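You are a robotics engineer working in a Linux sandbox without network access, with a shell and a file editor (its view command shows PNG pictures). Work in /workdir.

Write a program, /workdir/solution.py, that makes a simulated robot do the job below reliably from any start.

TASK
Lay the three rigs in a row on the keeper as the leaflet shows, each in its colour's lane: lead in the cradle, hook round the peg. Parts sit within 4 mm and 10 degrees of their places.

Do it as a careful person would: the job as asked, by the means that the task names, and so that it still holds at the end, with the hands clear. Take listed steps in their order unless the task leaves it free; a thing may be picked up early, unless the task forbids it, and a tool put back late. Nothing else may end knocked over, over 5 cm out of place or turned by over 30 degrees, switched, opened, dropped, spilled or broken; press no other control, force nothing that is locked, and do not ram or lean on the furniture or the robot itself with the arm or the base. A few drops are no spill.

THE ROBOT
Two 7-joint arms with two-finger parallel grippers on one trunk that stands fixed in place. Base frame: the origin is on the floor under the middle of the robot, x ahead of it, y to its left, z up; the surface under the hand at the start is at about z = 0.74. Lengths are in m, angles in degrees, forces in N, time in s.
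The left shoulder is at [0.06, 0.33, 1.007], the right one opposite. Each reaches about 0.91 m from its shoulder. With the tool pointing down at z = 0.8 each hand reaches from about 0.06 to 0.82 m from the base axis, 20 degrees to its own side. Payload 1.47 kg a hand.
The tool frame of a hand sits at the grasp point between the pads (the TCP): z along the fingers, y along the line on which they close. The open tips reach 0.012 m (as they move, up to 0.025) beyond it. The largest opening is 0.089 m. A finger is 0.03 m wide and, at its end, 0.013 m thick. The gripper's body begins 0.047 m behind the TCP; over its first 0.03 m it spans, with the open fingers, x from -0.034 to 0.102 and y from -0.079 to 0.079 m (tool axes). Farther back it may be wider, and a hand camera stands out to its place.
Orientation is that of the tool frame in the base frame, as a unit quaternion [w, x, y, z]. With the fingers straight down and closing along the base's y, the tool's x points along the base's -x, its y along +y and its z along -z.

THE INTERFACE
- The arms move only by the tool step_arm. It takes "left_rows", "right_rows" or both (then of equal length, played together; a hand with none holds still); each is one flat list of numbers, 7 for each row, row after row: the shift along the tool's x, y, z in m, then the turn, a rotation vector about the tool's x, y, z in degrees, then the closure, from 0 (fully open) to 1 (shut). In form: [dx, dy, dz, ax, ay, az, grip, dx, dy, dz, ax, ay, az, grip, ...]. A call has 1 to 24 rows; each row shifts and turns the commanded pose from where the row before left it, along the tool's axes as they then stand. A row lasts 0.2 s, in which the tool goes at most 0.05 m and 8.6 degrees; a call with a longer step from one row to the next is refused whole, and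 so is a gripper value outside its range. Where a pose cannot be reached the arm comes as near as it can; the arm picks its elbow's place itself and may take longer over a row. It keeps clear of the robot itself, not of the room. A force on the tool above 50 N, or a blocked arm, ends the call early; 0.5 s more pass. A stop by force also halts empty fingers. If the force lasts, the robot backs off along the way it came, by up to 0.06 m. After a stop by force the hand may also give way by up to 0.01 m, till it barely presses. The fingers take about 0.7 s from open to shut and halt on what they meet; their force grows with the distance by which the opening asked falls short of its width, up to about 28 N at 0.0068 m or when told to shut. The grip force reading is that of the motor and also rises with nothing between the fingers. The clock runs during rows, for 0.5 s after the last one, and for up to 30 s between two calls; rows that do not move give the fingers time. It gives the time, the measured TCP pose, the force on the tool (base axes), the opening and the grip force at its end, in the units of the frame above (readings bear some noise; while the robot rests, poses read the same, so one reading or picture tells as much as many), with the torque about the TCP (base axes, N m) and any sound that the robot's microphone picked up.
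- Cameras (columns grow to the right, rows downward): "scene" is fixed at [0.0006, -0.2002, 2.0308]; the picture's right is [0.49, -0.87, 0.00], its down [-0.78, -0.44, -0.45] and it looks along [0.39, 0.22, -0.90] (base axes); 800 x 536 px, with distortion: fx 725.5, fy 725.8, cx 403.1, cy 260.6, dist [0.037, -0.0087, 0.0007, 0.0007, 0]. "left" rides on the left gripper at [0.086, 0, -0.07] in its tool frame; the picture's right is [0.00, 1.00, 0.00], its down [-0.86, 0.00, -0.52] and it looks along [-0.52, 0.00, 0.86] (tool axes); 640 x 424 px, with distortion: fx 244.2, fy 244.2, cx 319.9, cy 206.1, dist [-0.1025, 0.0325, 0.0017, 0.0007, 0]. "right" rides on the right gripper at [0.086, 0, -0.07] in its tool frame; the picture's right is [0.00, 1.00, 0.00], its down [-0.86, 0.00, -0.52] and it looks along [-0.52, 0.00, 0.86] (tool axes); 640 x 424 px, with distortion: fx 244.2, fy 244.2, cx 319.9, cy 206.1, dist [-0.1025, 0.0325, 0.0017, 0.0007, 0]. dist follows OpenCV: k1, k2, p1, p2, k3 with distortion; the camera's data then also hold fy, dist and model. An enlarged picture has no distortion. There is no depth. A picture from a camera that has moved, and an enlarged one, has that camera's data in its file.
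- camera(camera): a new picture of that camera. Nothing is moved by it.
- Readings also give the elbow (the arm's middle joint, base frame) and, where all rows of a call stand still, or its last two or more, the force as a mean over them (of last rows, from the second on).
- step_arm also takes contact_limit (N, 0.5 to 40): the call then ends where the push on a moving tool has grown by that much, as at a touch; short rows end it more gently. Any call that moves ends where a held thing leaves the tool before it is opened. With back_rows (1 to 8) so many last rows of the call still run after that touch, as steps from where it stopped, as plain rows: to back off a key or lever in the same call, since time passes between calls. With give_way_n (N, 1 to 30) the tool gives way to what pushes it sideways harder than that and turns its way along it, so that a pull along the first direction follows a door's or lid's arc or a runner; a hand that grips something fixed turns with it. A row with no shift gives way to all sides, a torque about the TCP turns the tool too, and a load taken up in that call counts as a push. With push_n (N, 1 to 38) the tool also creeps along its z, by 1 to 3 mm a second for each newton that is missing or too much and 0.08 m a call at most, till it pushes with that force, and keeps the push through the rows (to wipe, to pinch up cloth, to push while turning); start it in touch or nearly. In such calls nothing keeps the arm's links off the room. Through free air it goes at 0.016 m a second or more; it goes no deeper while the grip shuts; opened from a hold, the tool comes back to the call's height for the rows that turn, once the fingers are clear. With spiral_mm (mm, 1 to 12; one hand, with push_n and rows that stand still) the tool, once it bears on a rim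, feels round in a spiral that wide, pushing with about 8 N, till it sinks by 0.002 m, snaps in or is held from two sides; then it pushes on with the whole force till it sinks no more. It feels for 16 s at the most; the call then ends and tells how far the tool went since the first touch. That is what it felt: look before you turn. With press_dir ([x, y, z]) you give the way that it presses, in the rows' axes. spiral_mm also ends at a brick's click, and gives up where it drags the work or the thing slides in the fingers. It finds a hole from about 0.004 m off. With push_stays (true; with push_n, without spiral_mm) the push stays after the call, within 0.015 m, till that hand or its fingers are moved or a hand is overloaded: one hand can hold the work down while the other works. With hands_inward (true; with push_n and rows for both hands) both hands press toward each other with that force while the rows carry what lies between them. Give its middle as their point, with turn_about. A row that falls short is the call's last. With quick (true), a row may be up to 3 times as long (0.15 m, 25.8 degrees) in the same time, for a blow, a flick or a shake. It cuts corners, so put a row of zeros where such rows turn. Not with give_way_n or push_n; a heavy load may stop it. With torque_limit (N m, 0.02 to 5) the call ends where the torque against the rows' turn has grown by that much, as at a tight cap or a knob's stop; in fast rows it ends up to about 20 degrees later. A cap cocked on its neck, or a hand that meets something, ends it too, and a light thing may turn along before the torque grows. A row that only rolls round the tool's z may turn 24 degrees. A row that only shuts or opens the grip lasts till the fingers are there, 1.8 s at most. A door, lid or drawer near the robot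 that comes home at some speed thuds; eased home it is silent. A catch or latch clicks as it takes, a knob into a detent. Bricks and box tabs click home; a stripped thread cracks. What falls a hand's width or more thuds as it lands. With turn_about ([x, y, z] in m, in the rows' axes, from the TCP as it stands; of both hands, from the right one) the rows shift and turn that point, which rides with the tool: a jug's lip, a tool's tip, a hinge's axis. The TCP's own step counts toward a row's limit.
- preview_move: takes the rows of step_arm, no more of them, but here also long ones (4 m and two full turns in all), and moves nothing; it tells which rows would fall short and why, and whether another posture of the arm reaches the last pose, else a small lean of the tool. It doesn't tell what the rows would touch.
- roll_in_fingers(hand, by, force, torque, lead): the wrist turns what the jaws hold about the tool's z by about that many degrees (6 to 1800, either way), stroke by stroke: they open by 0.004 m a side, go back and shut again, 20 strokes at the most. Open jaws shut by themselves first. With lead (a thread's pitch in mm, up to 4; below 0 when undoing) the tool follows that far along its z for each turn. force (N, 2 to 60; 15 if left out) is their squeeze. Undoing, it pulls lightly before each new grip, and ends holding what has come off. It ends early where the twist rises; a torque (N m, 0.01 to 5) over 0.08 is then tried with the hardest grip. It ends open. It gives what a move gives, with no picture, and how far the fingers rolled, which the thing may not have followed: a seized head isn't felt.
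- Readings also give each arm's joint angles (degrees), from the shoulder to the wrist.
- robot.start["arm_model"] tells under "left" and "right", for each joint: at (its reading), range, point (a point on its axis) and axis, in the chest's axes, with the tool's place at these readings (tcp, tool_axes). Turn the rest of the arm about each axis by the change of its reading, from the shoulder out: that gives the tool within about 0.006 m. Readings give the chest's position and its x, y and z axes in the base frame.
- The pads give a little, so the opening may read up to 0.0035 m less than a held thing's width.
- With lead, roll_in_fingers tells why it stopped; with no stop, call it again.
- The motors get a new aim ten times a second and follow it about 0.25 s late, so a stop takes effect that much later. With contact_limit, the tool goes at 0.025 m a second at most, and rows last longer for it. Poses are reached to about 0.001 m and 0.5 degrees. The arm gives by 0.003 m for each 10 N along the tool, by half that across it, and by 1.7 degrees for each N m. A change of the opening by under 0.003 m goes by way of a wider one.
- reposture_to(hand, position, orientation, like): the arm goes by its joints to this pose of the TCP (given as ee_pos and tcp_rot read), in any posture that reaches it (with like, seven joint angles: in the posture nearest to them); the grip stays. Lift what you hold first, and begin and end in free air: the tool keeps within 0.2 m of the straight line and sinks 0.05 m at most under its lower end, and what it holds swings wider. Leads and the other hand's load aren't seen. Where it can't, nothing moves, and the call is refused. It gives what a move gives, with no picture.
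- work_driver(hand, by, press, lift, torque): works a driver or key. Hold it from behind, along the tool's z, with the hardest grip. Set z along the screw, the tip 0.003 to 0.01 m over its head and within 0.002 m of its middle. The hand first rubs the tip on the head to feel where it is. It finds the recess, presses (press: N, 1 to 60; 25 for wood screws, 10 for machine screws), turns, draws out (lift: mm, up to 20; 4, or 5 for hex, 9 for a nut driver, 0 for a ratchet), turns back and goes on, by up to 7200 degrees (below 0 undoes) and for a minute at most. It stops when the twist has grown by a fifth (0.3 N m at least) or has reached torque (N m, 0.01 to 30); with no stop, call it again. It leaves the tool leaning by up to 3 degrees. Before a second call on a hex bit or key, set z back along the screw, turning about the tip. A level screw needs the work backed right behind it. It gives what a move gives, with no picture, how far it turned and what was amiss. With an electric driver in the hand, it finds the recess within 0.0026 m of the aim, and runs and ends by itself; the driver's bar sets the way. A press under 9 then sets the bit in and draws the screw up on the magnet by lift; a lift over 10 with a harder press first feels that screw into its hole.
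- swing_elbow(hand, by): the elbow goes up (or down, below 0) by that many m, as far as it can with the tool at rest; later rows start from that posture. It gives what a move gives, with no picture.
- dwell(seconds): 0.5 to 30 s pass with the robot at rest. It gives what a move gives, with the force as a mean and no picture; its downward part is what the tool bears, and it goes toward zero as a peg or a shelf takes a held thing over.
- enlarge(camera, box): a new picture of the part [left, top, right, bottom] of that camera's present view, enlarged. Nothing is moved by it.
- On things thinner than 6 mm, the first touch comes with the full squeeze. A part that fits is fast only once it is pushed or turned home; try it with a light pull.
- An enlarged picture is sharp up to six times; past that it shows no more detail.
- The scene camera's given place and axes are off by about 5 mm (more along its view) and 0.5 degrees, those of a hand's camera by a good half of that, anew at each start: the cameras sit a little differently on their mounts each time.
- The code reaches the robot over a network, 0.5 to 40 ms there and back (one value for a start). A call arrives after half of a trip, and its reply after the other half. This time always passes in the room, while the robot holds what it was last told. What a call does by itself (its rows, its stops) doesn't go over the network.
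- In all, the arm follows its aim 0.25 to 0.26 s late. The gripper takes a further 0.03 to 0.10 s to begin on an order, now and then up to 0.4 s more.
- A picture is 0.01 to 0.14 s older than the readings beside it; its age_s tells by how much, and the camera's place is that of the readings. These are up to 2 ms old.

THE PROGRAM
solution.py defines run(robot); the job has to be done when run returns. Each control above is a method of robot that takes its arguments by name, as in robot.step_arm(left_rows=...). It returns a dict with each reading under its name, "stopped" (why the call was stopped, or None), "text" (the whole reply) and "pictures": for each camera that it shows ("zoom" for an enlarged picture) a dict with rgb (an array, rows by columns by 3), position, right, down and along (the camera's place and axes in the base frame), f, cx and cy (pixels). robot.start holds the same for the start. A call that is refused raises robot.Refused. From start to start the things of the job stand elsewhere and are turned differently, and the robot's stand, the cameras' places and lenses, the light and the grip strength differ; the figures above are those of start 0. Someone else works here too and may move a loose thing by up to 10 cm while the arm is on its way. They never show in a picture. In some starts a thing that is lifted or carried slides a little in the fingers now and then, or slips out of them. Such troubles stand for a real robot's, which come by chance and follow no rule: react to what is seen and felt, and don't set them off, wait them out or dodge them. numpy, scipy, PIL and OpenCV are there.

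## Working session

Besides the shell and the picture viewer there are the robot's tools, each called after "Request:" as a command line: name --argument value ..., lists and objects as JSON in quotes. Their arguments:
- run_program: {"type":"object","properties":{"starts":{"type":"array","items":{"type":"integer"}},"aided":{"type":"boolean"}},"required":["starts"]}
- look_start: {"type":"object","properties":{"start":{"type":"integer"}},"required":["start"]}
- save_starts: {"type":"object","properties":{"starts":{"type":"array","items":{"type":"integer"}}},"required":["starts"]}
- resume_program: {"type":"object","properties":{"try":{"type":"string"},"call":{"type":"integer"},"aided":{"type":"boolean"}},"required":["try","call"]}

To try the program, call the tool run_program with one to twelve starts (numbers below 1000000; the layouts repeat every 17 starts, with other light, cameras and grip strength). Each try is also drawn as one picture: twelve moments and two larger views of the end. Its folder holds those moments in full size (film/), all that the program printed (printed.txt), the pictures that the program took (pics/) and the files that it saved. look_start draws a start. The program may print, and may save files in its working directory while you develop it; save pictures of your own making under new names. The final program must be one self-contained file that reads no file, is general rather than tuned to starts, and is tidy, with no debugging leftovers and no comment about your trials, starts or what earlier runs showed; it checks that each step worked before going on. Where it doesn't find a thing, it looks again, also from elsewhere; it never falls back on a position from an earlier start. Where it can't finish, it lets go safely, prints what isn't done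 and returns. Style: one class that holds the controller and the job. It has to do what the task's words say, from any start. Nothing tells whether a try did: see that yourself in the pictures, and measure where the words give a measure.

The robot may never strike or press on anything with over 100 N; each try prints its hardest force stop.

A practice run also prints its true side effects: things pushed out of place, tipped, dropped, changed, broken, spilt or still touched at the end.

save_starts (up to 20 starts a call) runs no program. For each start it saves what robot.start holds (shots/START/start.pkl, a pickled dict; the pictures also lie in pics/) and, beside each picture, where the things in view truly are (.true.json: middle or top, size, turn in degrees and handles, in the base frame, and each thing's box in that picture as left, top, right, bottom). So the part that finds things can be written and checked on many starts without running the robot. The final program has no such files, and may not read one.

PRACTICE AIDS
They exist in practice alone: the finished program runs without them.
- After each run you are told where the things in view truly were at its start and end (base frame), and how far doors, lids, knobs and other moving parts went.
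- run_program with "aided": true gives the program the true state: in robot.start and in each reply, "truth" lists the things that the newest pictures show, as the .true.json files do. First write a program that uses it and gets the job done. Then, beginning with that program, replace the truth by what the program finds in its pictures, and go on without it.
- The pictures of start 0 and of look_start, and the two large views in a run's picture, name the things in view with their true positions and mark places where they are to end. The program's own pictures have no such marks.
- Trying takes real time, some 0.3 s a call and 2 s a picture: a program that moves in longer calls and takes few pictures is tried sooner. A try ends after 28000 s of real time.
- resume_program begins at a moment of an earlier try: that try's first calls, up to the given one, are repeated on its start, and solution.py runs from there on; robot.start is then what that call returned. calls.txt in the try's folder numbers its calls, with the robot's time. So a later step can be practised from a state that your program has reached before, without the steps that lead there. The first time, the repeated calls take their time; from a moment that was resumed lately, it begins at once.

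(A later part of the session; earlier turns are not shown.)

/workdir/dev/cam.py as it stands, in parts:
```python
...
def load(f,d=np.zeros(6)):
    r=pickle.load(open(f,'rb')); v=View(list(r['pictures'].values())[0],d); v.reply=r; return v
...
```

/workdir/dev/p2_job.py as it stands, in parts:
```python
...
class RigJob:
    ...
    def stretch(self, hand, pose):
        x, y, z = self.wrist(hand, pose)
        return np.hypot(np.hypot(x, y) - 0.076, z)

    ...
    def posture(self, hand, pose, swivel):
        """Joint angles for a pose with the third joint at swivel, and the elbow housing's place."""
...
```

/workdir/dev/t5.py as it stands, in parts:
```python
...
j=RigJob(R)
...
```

View /tmp/m.png

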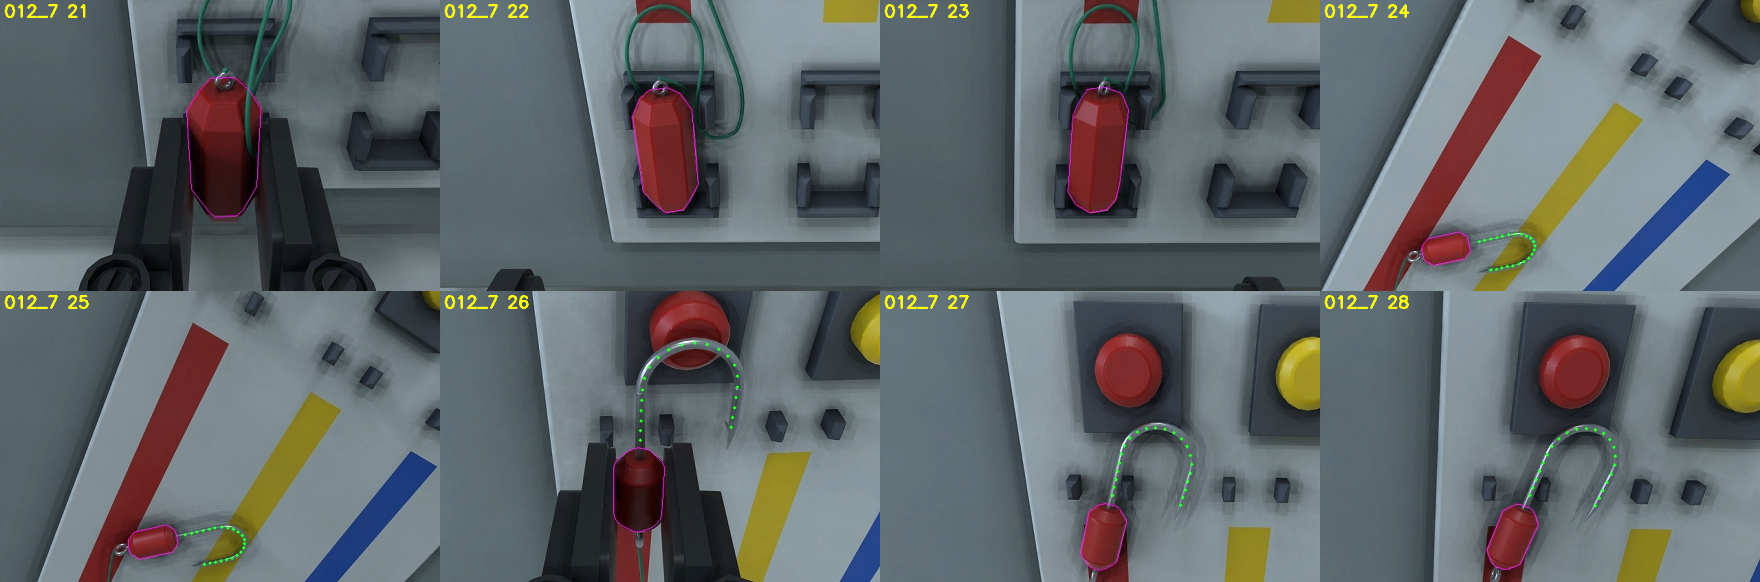

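```bash
cd /workdir && python3 - <<'E'
import json,glob
for s in range(17):
    T={}
    for f in glob.glob(f'shots/{s}/pics/*.true.json'):
        t=json.load(open(f)); t=t['things'] if isinstance(t,dict) else t
        T.update({x['name']:x for x in t})
    k=T.get('rig keeper',{}).get('centre')
    print(s,k and [round(v,2) for v in k[:2]],end=' | ')
    for c in ('red','yellow','blue'):
        h=T.get(c+' beaded hook'); l=T.get(c+' lead weight')
        print(c[0], h and ('H(%.2f,%.2f,%.3f y%d t%d)'%(*h['centre'],h['yaw'],h['tilt'])), l and 'L(%.2f,%.2f)'%tuple(l['centre'][:2]),end=' | ')
    print()
E
ls data | head -30; ls runs | tail -30
```

```text
0 [0.51, -0.28] | r H(0.52,0.14,0.754 y152 t13) L(0.60,0.08) | y H(0.38,0.31,0.745 y51 t13) L(0.53,0.30) | b H(0.41,0.13,0.754 y141 t13) L(0.46,0.04) | 
1 [0.51, -0.33] | r H(0.48,0.25,0.745 y-12 t14) L(0.71,0.18) | y H(0.35,0.10,0.755 y-16 t105) L(0.56,0.21) | b H(0.50,-0.09,0.754 y24 t14) L(0.36,-0.01) | 
2 [0.36, -0.38] | r H(0.51,-0.12,0.751 y146 t18) L(0.56,0.07) | y H(0.35,0.03,0.754 y-2 t14) L(0.36,-0.12) | b H(0.56,0.14,0.745 y179 t13) L(0.53,-0.03) | 
3 [0.46, -0.28] | r H(0.62,0.25,0.753 y-145 t54) L(0.67,0.10) | y H(0.33,0.08,0.745 y-132 t13) L(0.47,0.04) | b H(0.39,0.07,0.754 y-169 t13) L(0.41,0.04) | 
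4 [0.36, -0.28] | r H(0.52,0.12,0.749 y-33 t9) L(0.56,-0.04) | y H(0.21,0.14,0.749 y173 t5) L(0.35,0.25) | b H(0.30,0.17,0.754 y-94 t14) L(0.35,0.07) | 
5 [0.36, -0.33] | r H(0.38,0.15,0.754 y139 t13) L(0.45,0.03) | y H(0.35,0.24,0.745 y1 t13) L(0.53,0.13) | b H(0.29,0.15,0.754 y73 t13) L(0.35,0.02) | 
6 [0.36, -0.28] | r H(0.60,0.01,0.745 y135 t14) L(0.56,0.14) | y H(0.27,0.21,0.756 y-86 t0) L(0.28,0.09) | b H(0.39,0.10,0.754 y151 t11) L(0.31,0.04) | 
7 [0.51, -0.28] | r H(0.54,0.17,0.754 y-140 t13) L(0.60,0.09) | y H(0.34,0.20,0.745 y134 t13) L(0.44,0.10) | b H(0.46,0.18,0.754 y-36 t13) L(0.46,0.04) | 
8 [0.46, -0.28] | r H(0.47,0.14,0.754 y157 t13) L(0.55,0.09) | y H(0.63,0.21,0.745 y125 t13) L(0.48,0.20) | b H(0.39,0.20,0.754 y77 t13) L(0.45,0.07) | 
9 [0.51, -0.33] | r H(0.53,0.15,0.754 y140 t13) L(0.60,0.03) | y H(0.41,0.15,0.745 y-108 t13) L(0.40,0.01) | b H(0.57,0.26,0.745 y-77 t13) L(0.61,0.13) | 
10 [0.51, -0.28] | r H(0.42,0.01,0.745 y-45 t13) L(0.62,-0.02) | y H(0.35,0.19,0.745 y122 t14) L(0.39,0.06) | b H(0.66,0.26,0.750 y121 t9) L(0.49,0.27) | 
11 [0.36, -0.33] | r H(0.57,0.10,0.753 y-155 t49) L(0.48,-0.12) | y H(0.25,0.07,0.750 y86 t34) L(0.29,-0.07) | b H(0.29,0.04,0.754 y140 t13) L(0.35,0.02) | 
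12 [0.41, -0.28] | r H(0.56,-0.05,0.750 y-146 t38) L(0.42,-0.01) | y H(0.38,0.19,0.754 y96 t13) L(0.42,0.04) | b H(0.36,0.17,0.754 y-72 t13) L(0.35,0.04) | 
13 [0.51, -0.28] | r H(0.61,0.21,0.756 y-67 t0) L(0.60,0.09) | y H(0.49,0.14,0.756 y17 t1) L(0.41,-0.03) | b H(0.46,0.17,0.754 y-57 t13) L(0.50,0.07) | 
14 [0.56, -0.33] | r H(0.77,-0.04,0.745 y-97 t13) L(0.71,-0.07) | y H(0.55,0.09,0.754 y20 t13) L(0.46,-0.08) | b H(0.50,0.23,0.745 y-58 t13) L(0.40,0.14) | 
15 [0.46, -0.28] | r H(0.68,0.14,0.745 y-180 t9) L(0.65,0.02) | y H(0.31,0.22,0.745 y73 t13) L(0.34,0.06) | b H(0.43,0.28,0.750 y-58 t38) L(0.34,0.14) | 
16 [0.36, -0.33] | r H(0.38,0.15,0.754 y153 t11) L(0.45,0.04) | y H(0.40,0.21,0.750 y120 t15) L(0.50,0.06) | b H(0.26,0.09,0.754 y121 t13) L(0.31,-0.01) | 
s0
s1
s10
s11
s12
s13
s14
s15
s16
s2
s3
s4
s5
s6
s7
s8
s9
005_start5
005_start6
005_start7
005_start8
006_start10
006_start11
006_start12
006_start13
006_start14
006_start15
006_start16
006_start9
007_start2
008_start5
009_start5
010_start5
011_start0
011_start16
011_start4
011_start5
011_start6
011_start7
012_start14
012_start16
012_start4
012_start5
012_start6
012_start7
012_start8
012_start9
```

```bash
cd /workdir && python3 - <<'E'
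import json,glob
for s in range(17):
    T={}
    for f in glob.glob(f'shots/{s}/pics/*.true.json'):
        t=json.load(open(f)); t=t['things'] if isinstance(t,dict) else t
        T.update({x['name']:x for x in t})
    print(s,[ (T[c+' lead weight']['tilt']) for c in ('red','yellow','blue') if c+' lead weight' in T],end='; ')
print(T['red lead weight'], T['rig keeper'], list(T))
E
ls start0 start0/pics; ls *.png 2>/dev/null; ls runs/00*/pics | head -20
```

```text
0 [0, 0, 0]; 1 [0, 3, 0]; 2 [0, 0, 60]; 3 [60, 0, 3]; 4 [0, 0, 4]; 5 [0, 0, 8]; 6 [0, 1, 0]; 7 [0, 0, 0]; 8 [0, 0, 0]; 9 [0, 0, 0]; 10 [0, 0, 0]; 11 [0, 0, 0]; 12 [0, 0, 0]; 13 [3, 0, 6]; 14 [0, 0, 0]; 15 [0, 2, 120]; 16 [0, 20, 0]; {'name': 'red lead weight', 'centre': [0.448, 0.037, 0.757], 'size': [0.045, 0.018, 0.016], 'yaw': -93.0, 'tilt': 0, 'foot_top_z': [0.749, 0.765], 'box': [181, 157, 210, 169]} {'name': 'rig keeper', 'centre': [0.36, -0.33, 0.753], 'size': [0.33, 0.18, 0.027], 'yaw': -90.0, 'tilt': 0, 'foot_top_z': [0.74, 0.767], 'box': [-26, 31, 94, 167]} ['red beaded hook', 'red lead weight', 'yellow beaded hook', 'yellow lead weight', 'blue beaded hook', 'blue lead weight', 'yellow rig braid', 'red rig braid', 'rig keeper', 'rig parts board', 'blue rig braid', 'rig leaflet']
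start0:
pics

start0/pics:
000_left.json
000_left.png
000_right.json
000_right.png
000_scene.json
000_scene.png
runs/002_start1/pics:
000_left.json
000_left.png
000_right.json
000_right.png
000_scene.json
000_scene.png

runs/003_start1/pics:
000_left.json
000_left.png
000_right.json
000_right.png
000_scene.json
000_scene.png
002_right.json
002_right.png
003_zoom.json
003_zoom.png
004_zoom.json
```

```bash
cd /workdir && ls runs; ls runs/001*/pics runs/002*/pics | head -50; ls data/s0 | head -30; cat dev/mont.py
```

```text
002_start1
003_start1
004_start4
005_start0
005_start1
005_start2
005_start3
005_start4
005_start5
005_start6
005_start7
005_start8
006_start10
006_start11
006_start12
006_start13
006_start14
006_start15
006_start16
006_start9
007_start2
008_start5
009_start5
010_start5
011_start0
011_start16
011_start4
011_start5
011_start6
011_start7
012_start14
012_start16
012_start4
012_start5
012_start6
012_start7
012_start8
012_start9
runs/002_start1/pics:
000_left.json
000_left.png
000_right.json
000_right.png
000_scene.json
000_scene.png
blue_hook0.pkl
blue_hook0.png
blue_hook1.pkl
blue_hook1.png
blue_lead0.pkl
blue_lead0.png
blue_lead1.pkl
blue_lead1.png
calls.txt
film
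film.png
k0.pkl
k0.png
k1.pkl
k1.png
k2.pkl
k2.png
ov.pkl
ov.png
ov2.pkl
ov2.png
ovz.pkl
ovz.png
pics
printed.txt
red_hook0.pkl
red_hook0.png
red_hook1.pkl
red_hook1.png
red_lead0.pkl
import cv2,numpy as np,sys
def mont(files,out,cols=3,size=(640,424),gain=1.0,label=True):
    ims=[]
    for f in files:
        im=cv2.imread(f) if isinstance(f,str) else f
        im=cv2.convertScaleAbs(cv2.resize(im,size,interpolation=cv2.INTER_AREA),alpha=gain)
        if label and isinstance(f,str): cv2.putText(im,f[-34:],(4,14),0,0.45,(0,255,255),1)
        ims.append(im)
    while len(ims)%cols: ims.append(ims[0]*0)
    cv2.imwrite(out,np.vstack([np.hstack(ims[i:i+cols]) for i in range(0,len(ims),cols)]))
if __name__=='__main__':
    cols=int(sys.argv[2]); w=min(800,1920//cols)
    mont(sys.argv[3:],sys.argv[1],cols,(w,int(w*424/640)),1.3)ls: cannot access 'runs/001*/pics': No such file or directory
```

```bash
cd /workdir && ls runs/003_start1/pics runs/004_start4/pics | head -60 | tr '\n' ' '; grep -i -E "enlarge" runs/003_start1/calls.txt | head; python3 dev/mont.py /tmp/m.png 4 $(ls runs/003_start1/pics/*zoom.png | head -8)
```

```text
runs/003_start1/pics: 000_left.json 000_left.png 000_right.json 000_right.png 000_scene.json 000_scene.png 002_right.json 002_right.png 003_zoom.json 003_zoom.png 004_zoom.json 004_zoom.png 006_right.json 006_right.png 008_right.json 008_right.png 009_zoom.json 009_zoom.png 012_right.json 012_right.png 013_zoom.json 013_zoom.png 015_right.json 015_right.png 016_zoom.json 016_zoom.png 018_right.json 018_right.png 019_zoom.json 019_zoom.png  runs/004_start4/pics: 000_left.json 000_left.png 000_right.json 000_right.png 000_scene.json 000_scene.png 005_right.json 005_right.png 006_zoom.json 006_zoom.png 007_zoom.json 007_zoom.png 008_zoom.json 008_zoom.png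 009_zoom.json 009_zoom.png 010_zoom.json 010_zoom.png 011_zoom.json 011_zoom.png 012_zoom.json 012_zoom.png 013_zoom.json 013_zoom.png 014_zoom.json 014_zoom.png 017_right.json 3 1.5 s enlarge
4 1.6 s enlarge
9 4.6 s enlarge
12 6.1 s enlarge
15 7.3 s enlarge
18 8.7 s enlarge
```

View /tmp/m.png

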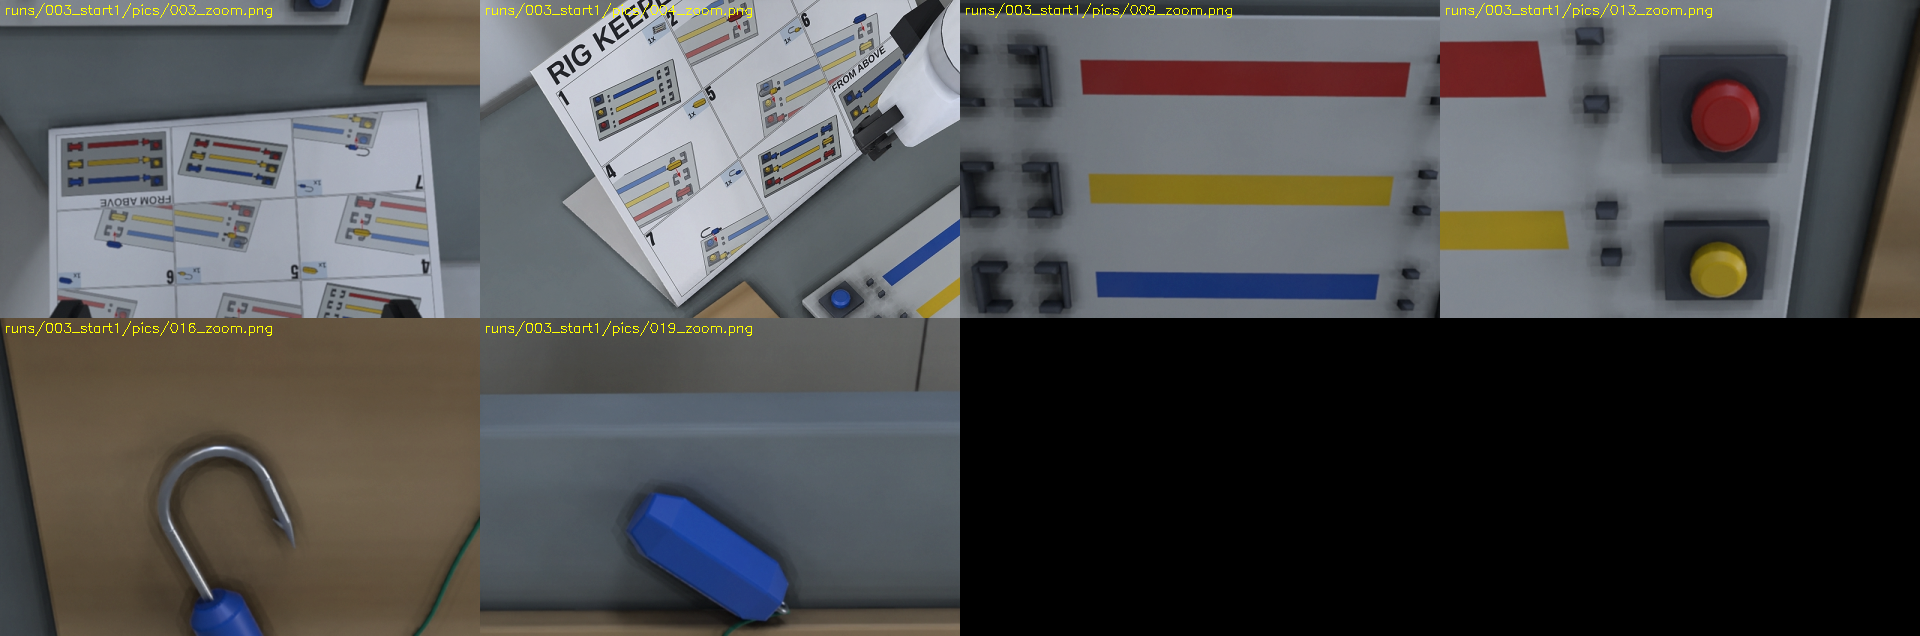

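```bash
cd /workdir && python3 dev/mont.py /tmp/m.png 3 data/s{1,2,3,8,9,11,12,13,15}/ovz.png
```

```text
(no output)
```

View /tmp/m.png

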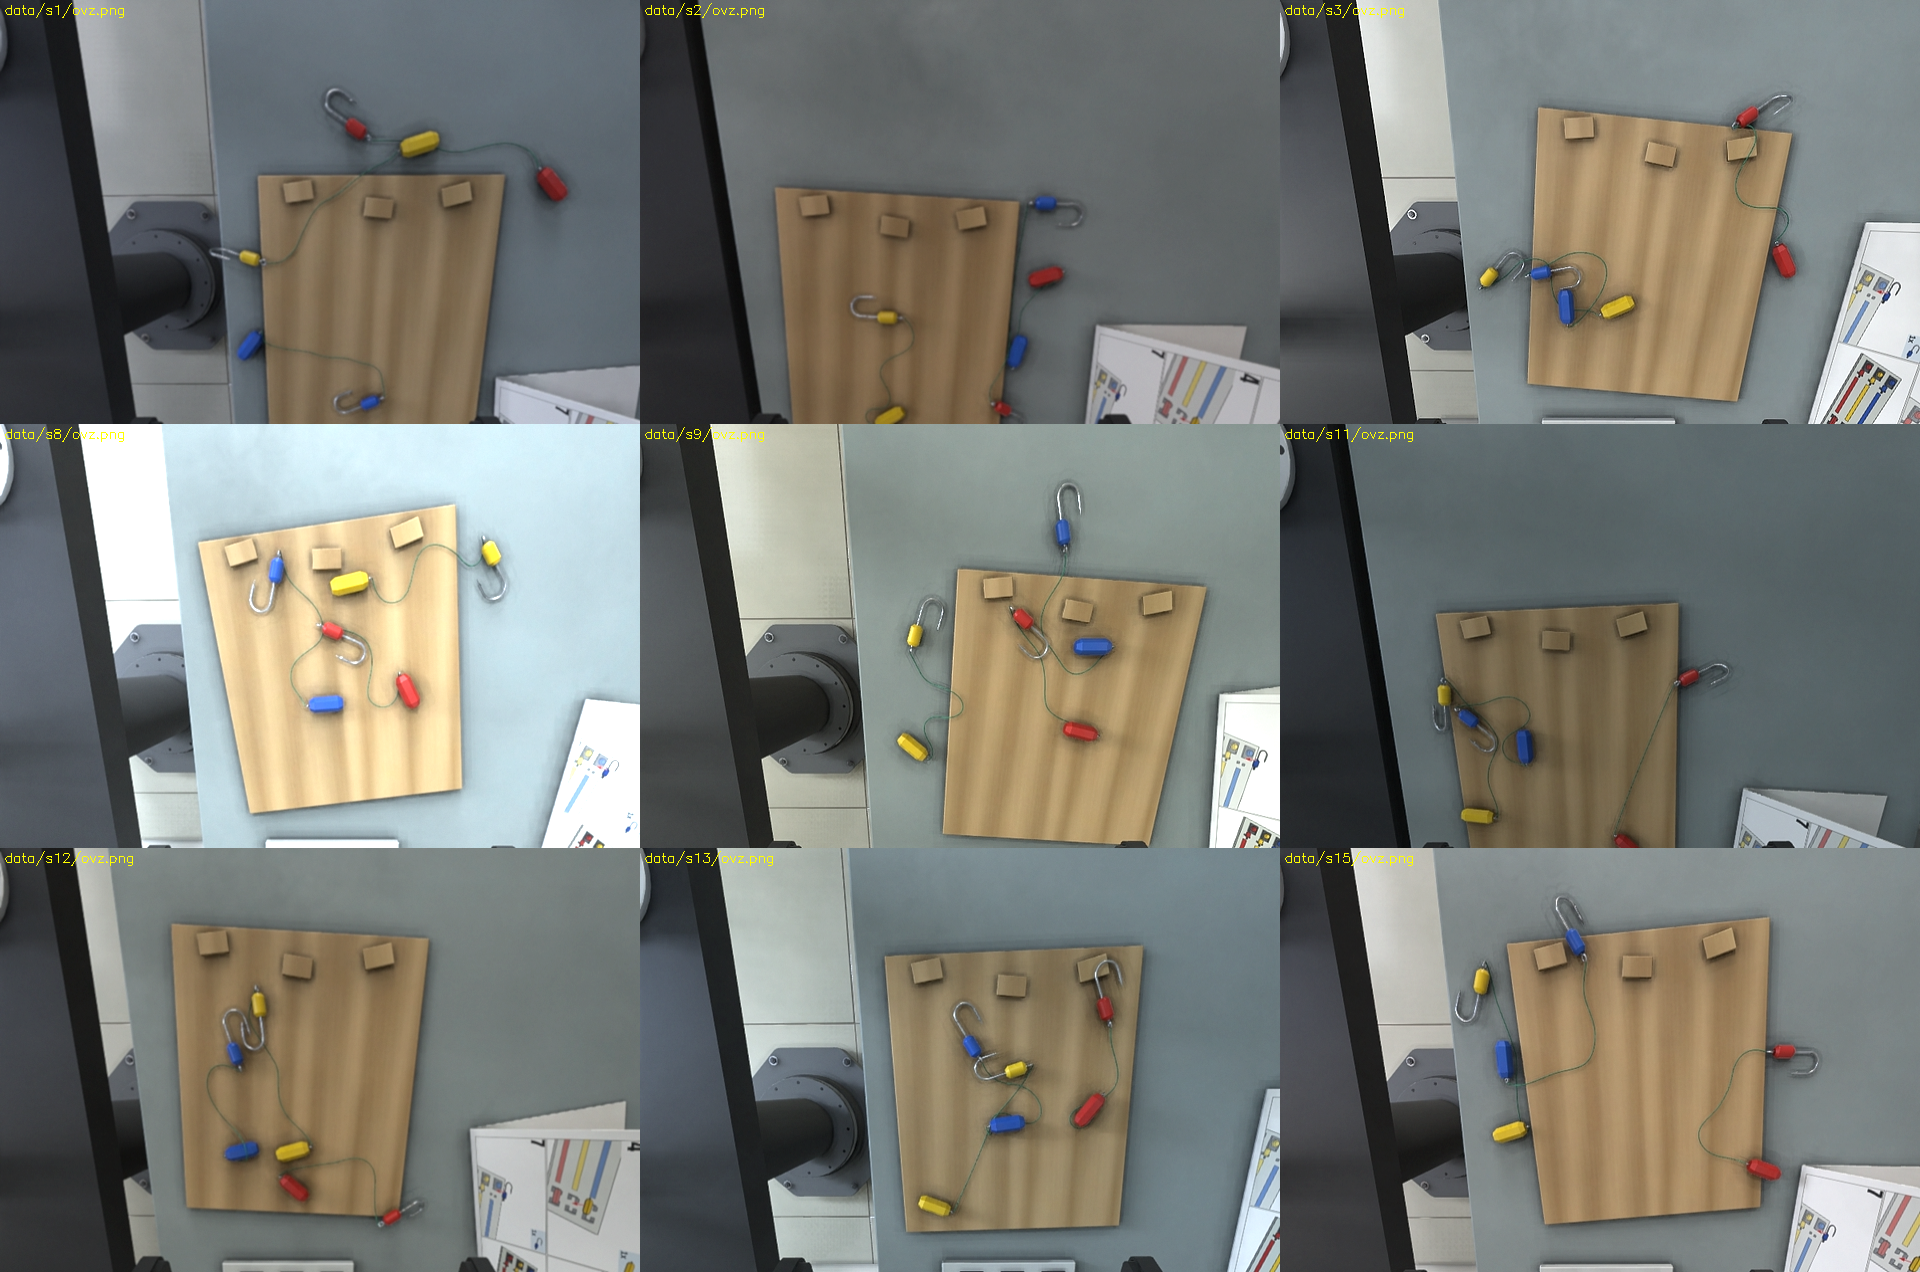

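```bash
cd /workdir && cp dev/p2_job.py dev/p2_hookfirst.py && cp dev/p1_vision.py dev/p1_v3.py && cat dev/p1_vision.py dev/p2_job.py > /tmp/lib.py && cat > /tmp/a.py <<'E'
import sys,time; sys.path.insert(0,'/workdir/dev')
from t5 import *
for x in (0.305,0.36,0.415,0.5,0.6):
  for y,z in ((-0.2,1.07),(-0.28,1.07),(-0.27,0.96),(-0.25,0.77),(-0.33,0.79),(-0.40,0.77),(-0.5,0.77)):
    p=np.array([x,y,z,90,0,0.]); t=time.time()
    r=[j.posture('right',p,s) for s in (-45,-30,-15,0,15,30,45)]
    print(x,y,z,'str %.3f J2 %3.0f J4 %3.0f'%(j.stretch('right',p),r[3][0][1],r[3][0][3]),np.array([a[1][1] for a in r]))
print(time.time()-t)
E
python3 /tmp/a.py
```

```text
0.305 -0.2 1.07 str 0.391 J2 -39 J4 129 [-0.53  -0.57  -0.533 -0.485 -0.423 -0.325 -0.176]
0.305 -0.28 1.07 str 0.378 J2 -44 J4 132 [-0.58  -0.601 -0.535 -0.461 -0.372 -0.233 -0.142]
0.305 -0.27 0.96 str 0.286 J2 -46 J4 151 [-0.615 -0.592 -0.532 -0.469 -0.396 -0.301 -0.086]
0.305 -0.25 0.77 str 0.185 J2 -21 J4 171 [-0.525 -0.495 -0.468 -0.443 -0.416 -0.387 -0.35 ]
0.305 -0.33 0.79 str 0.178 J2 -30 J4 173 [-0.538 -0.498 -0.464 -0.43  -0.394 -0.354 -0.302]
0.305 -0.4 0.77 str 0.182 J2 -22 J4 172 [-0.488 -0.459 -0.433 -0.409 -0.384 -0.355 -0.318]
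0.305 -0.5 0.77 str 0.225 J2 -12 J4 163 [-0.448 -0.432 -0.418 -0.406 -0.393 -0.379 -0.359]
0.36 -0.2 1.07 str 0.419 J2 -29 J4 123 [-0.557 -0.534 -0.497 -0.46  -0.417 -0.356 -0.192]
0.36 -0.28 1.07 str 0.405 J2 -33 J4 126 [-0.589 -0.556 -0.501 -0.448 -0.388 -0.306 -0.142]
0.36 -0.27 0.96 str 0.322 J2 -33 J4 144 [-0.602 -0.546 -0.498 -0.451 -0.4   -0.336 -0.231]
0.36 -0.25 0.77 str 0.237 J2 -10 J4 161 [-0.473 -0.454 -0.44  -0.426 -0.413 -0.397 -0.377]
0.36 -0.33 0.79 str 0.231 J2 -16 J4 162 [-0.502 -0.474 -0.451 -0.43  -0.408 -0.383 -0.351]
0.36 -0.4 0.77 str 0.235 J2 -10 J4 162 [-0.473 -0.455 -0.44  -0.427 -0.414 -0.398 -0.378]
0.36 -0.5 0.77 str 0.271 J2  -4 J4 154 [-0.449 -0.443 -0.438 -0.434 -0.429 -0.424 -0.418]
0.415 -0.2 1.07 str 0.451 J2 -19 J4 115 [-0.523 -0.49  -0.464 -0.44  -0.414 -0.379 -0.319]
0.415 -0.28 1.07 str 0.438 J2 -23 J4 118 [-0.559 -0.509 -0.472 -0.438 -0.402 -0.355 -0.267]
0.415 -0.27 0.96 str 0.362 J2 -22 J4 136 [-0.545 -0.502 -0.469 -0.439 -0.407 -0.368 -0.308]
0.415 -0.25 0.77 str 0.290 J2  -0 J4 151 [-0.419 -0.418 -0.417 -0.416 -0.416 -0.415 -0.414]
0.415 -0.33 0.79 str 0.284 J2  -5 J4 152 [-0.458 -0.446 -0.438 -0.43  -0.422 -0.413 -0.401]
0.415 -0.4 0.77 str 0.288 J2  -1 J4 151 [-0.441 -0.44  -0.439 -0.437 -0.436 -0.435 -0.433]
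0.415 -0.5 0.77 str 0.320 J2   4 J4 145 [-0.432 -0.441 -0.447 -0.452 -0.458 -0.464 -0.472]
0.5 -0.2 1.07 str 0.509 J2  -4 J4 100 [-0.431 -0.425 -0.42  -0.416 -0.412 -0.407 -0.4  ]
0.5 -0.28 1.07 str 0.497 J2  -7 J4 103 [-0.459 -0.446 -0.436 -0.427 -0.419 -0.408 -0.393]
0.5 -0.27 0.96 str 0.431 J2  -5 J4 120 [-0.452 -0.441 -0.433 -0.426 -0.419 -0.41  -0.398]
0.5 -0.25 0.77 str 0.373 J2  13 J4 133 [-0.342 -0.37  -0.391 -0.408 -0.425 -0.444 -0.469]
0.5 -0.33 0.79 str 0.368 J2   9 J4 134 [-0.385 -0.404 -0.418 -0.43  -0.442 -0.455 -0.473]
0.5 -0.4 0.77 str 0.371 J2  12 J4 134 [-0.383 -0.41  -0.43  -0.447 -0.463 -0.481 -0.505]
0.5 -0.5 0.77 str 0.397 J2  16 J4 128 [-0.396 -0.428 -0.451 -0.471 -0.49  -0.511 -0.538]
0.6 -0.2 1.07 str 0.585 J2  17 J4  74 [-0.347 -0.367 -0.382 -0.396 -0.408 -0.42  -0.433]
0.6 -0.28 1.07 str 0.574 J2  14 J4  79 [-0.373 -0.391 -0.406 -0.418 -0.43  -0.443 -0.457]
0.6 -0.27 0.96 str 0.519 J2  14 J4  97 [-0.364 -0.386 -0.402 -0.416 -0.43  -0.445 -0.462]
0.6 -0.25 0.77 str 0.471 J2  28 J4 110 [-0.289 -0.335 -0.371 -0.402 -0.432 -0.463 -0.497]
0.6 -0.33 0.79 str 0.467 J2  24 J4 111 [-0.327 -0.369 -0.402 -0.43  -0.457 -0.486 -0.518]
0.6 -0.4 0.77 str 0.470 J2  27 J4 110 [-0.34  -0.385 -0.421 -0.452 -0.482 -0.513 -0.546]
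0.6 -0.5 0.77 str 0.491 J2  31 J4 105 [-0.371 -0.416 -0.452 -0.484 -0.514 -0.544 -0.575]
0.0637211799621582
```

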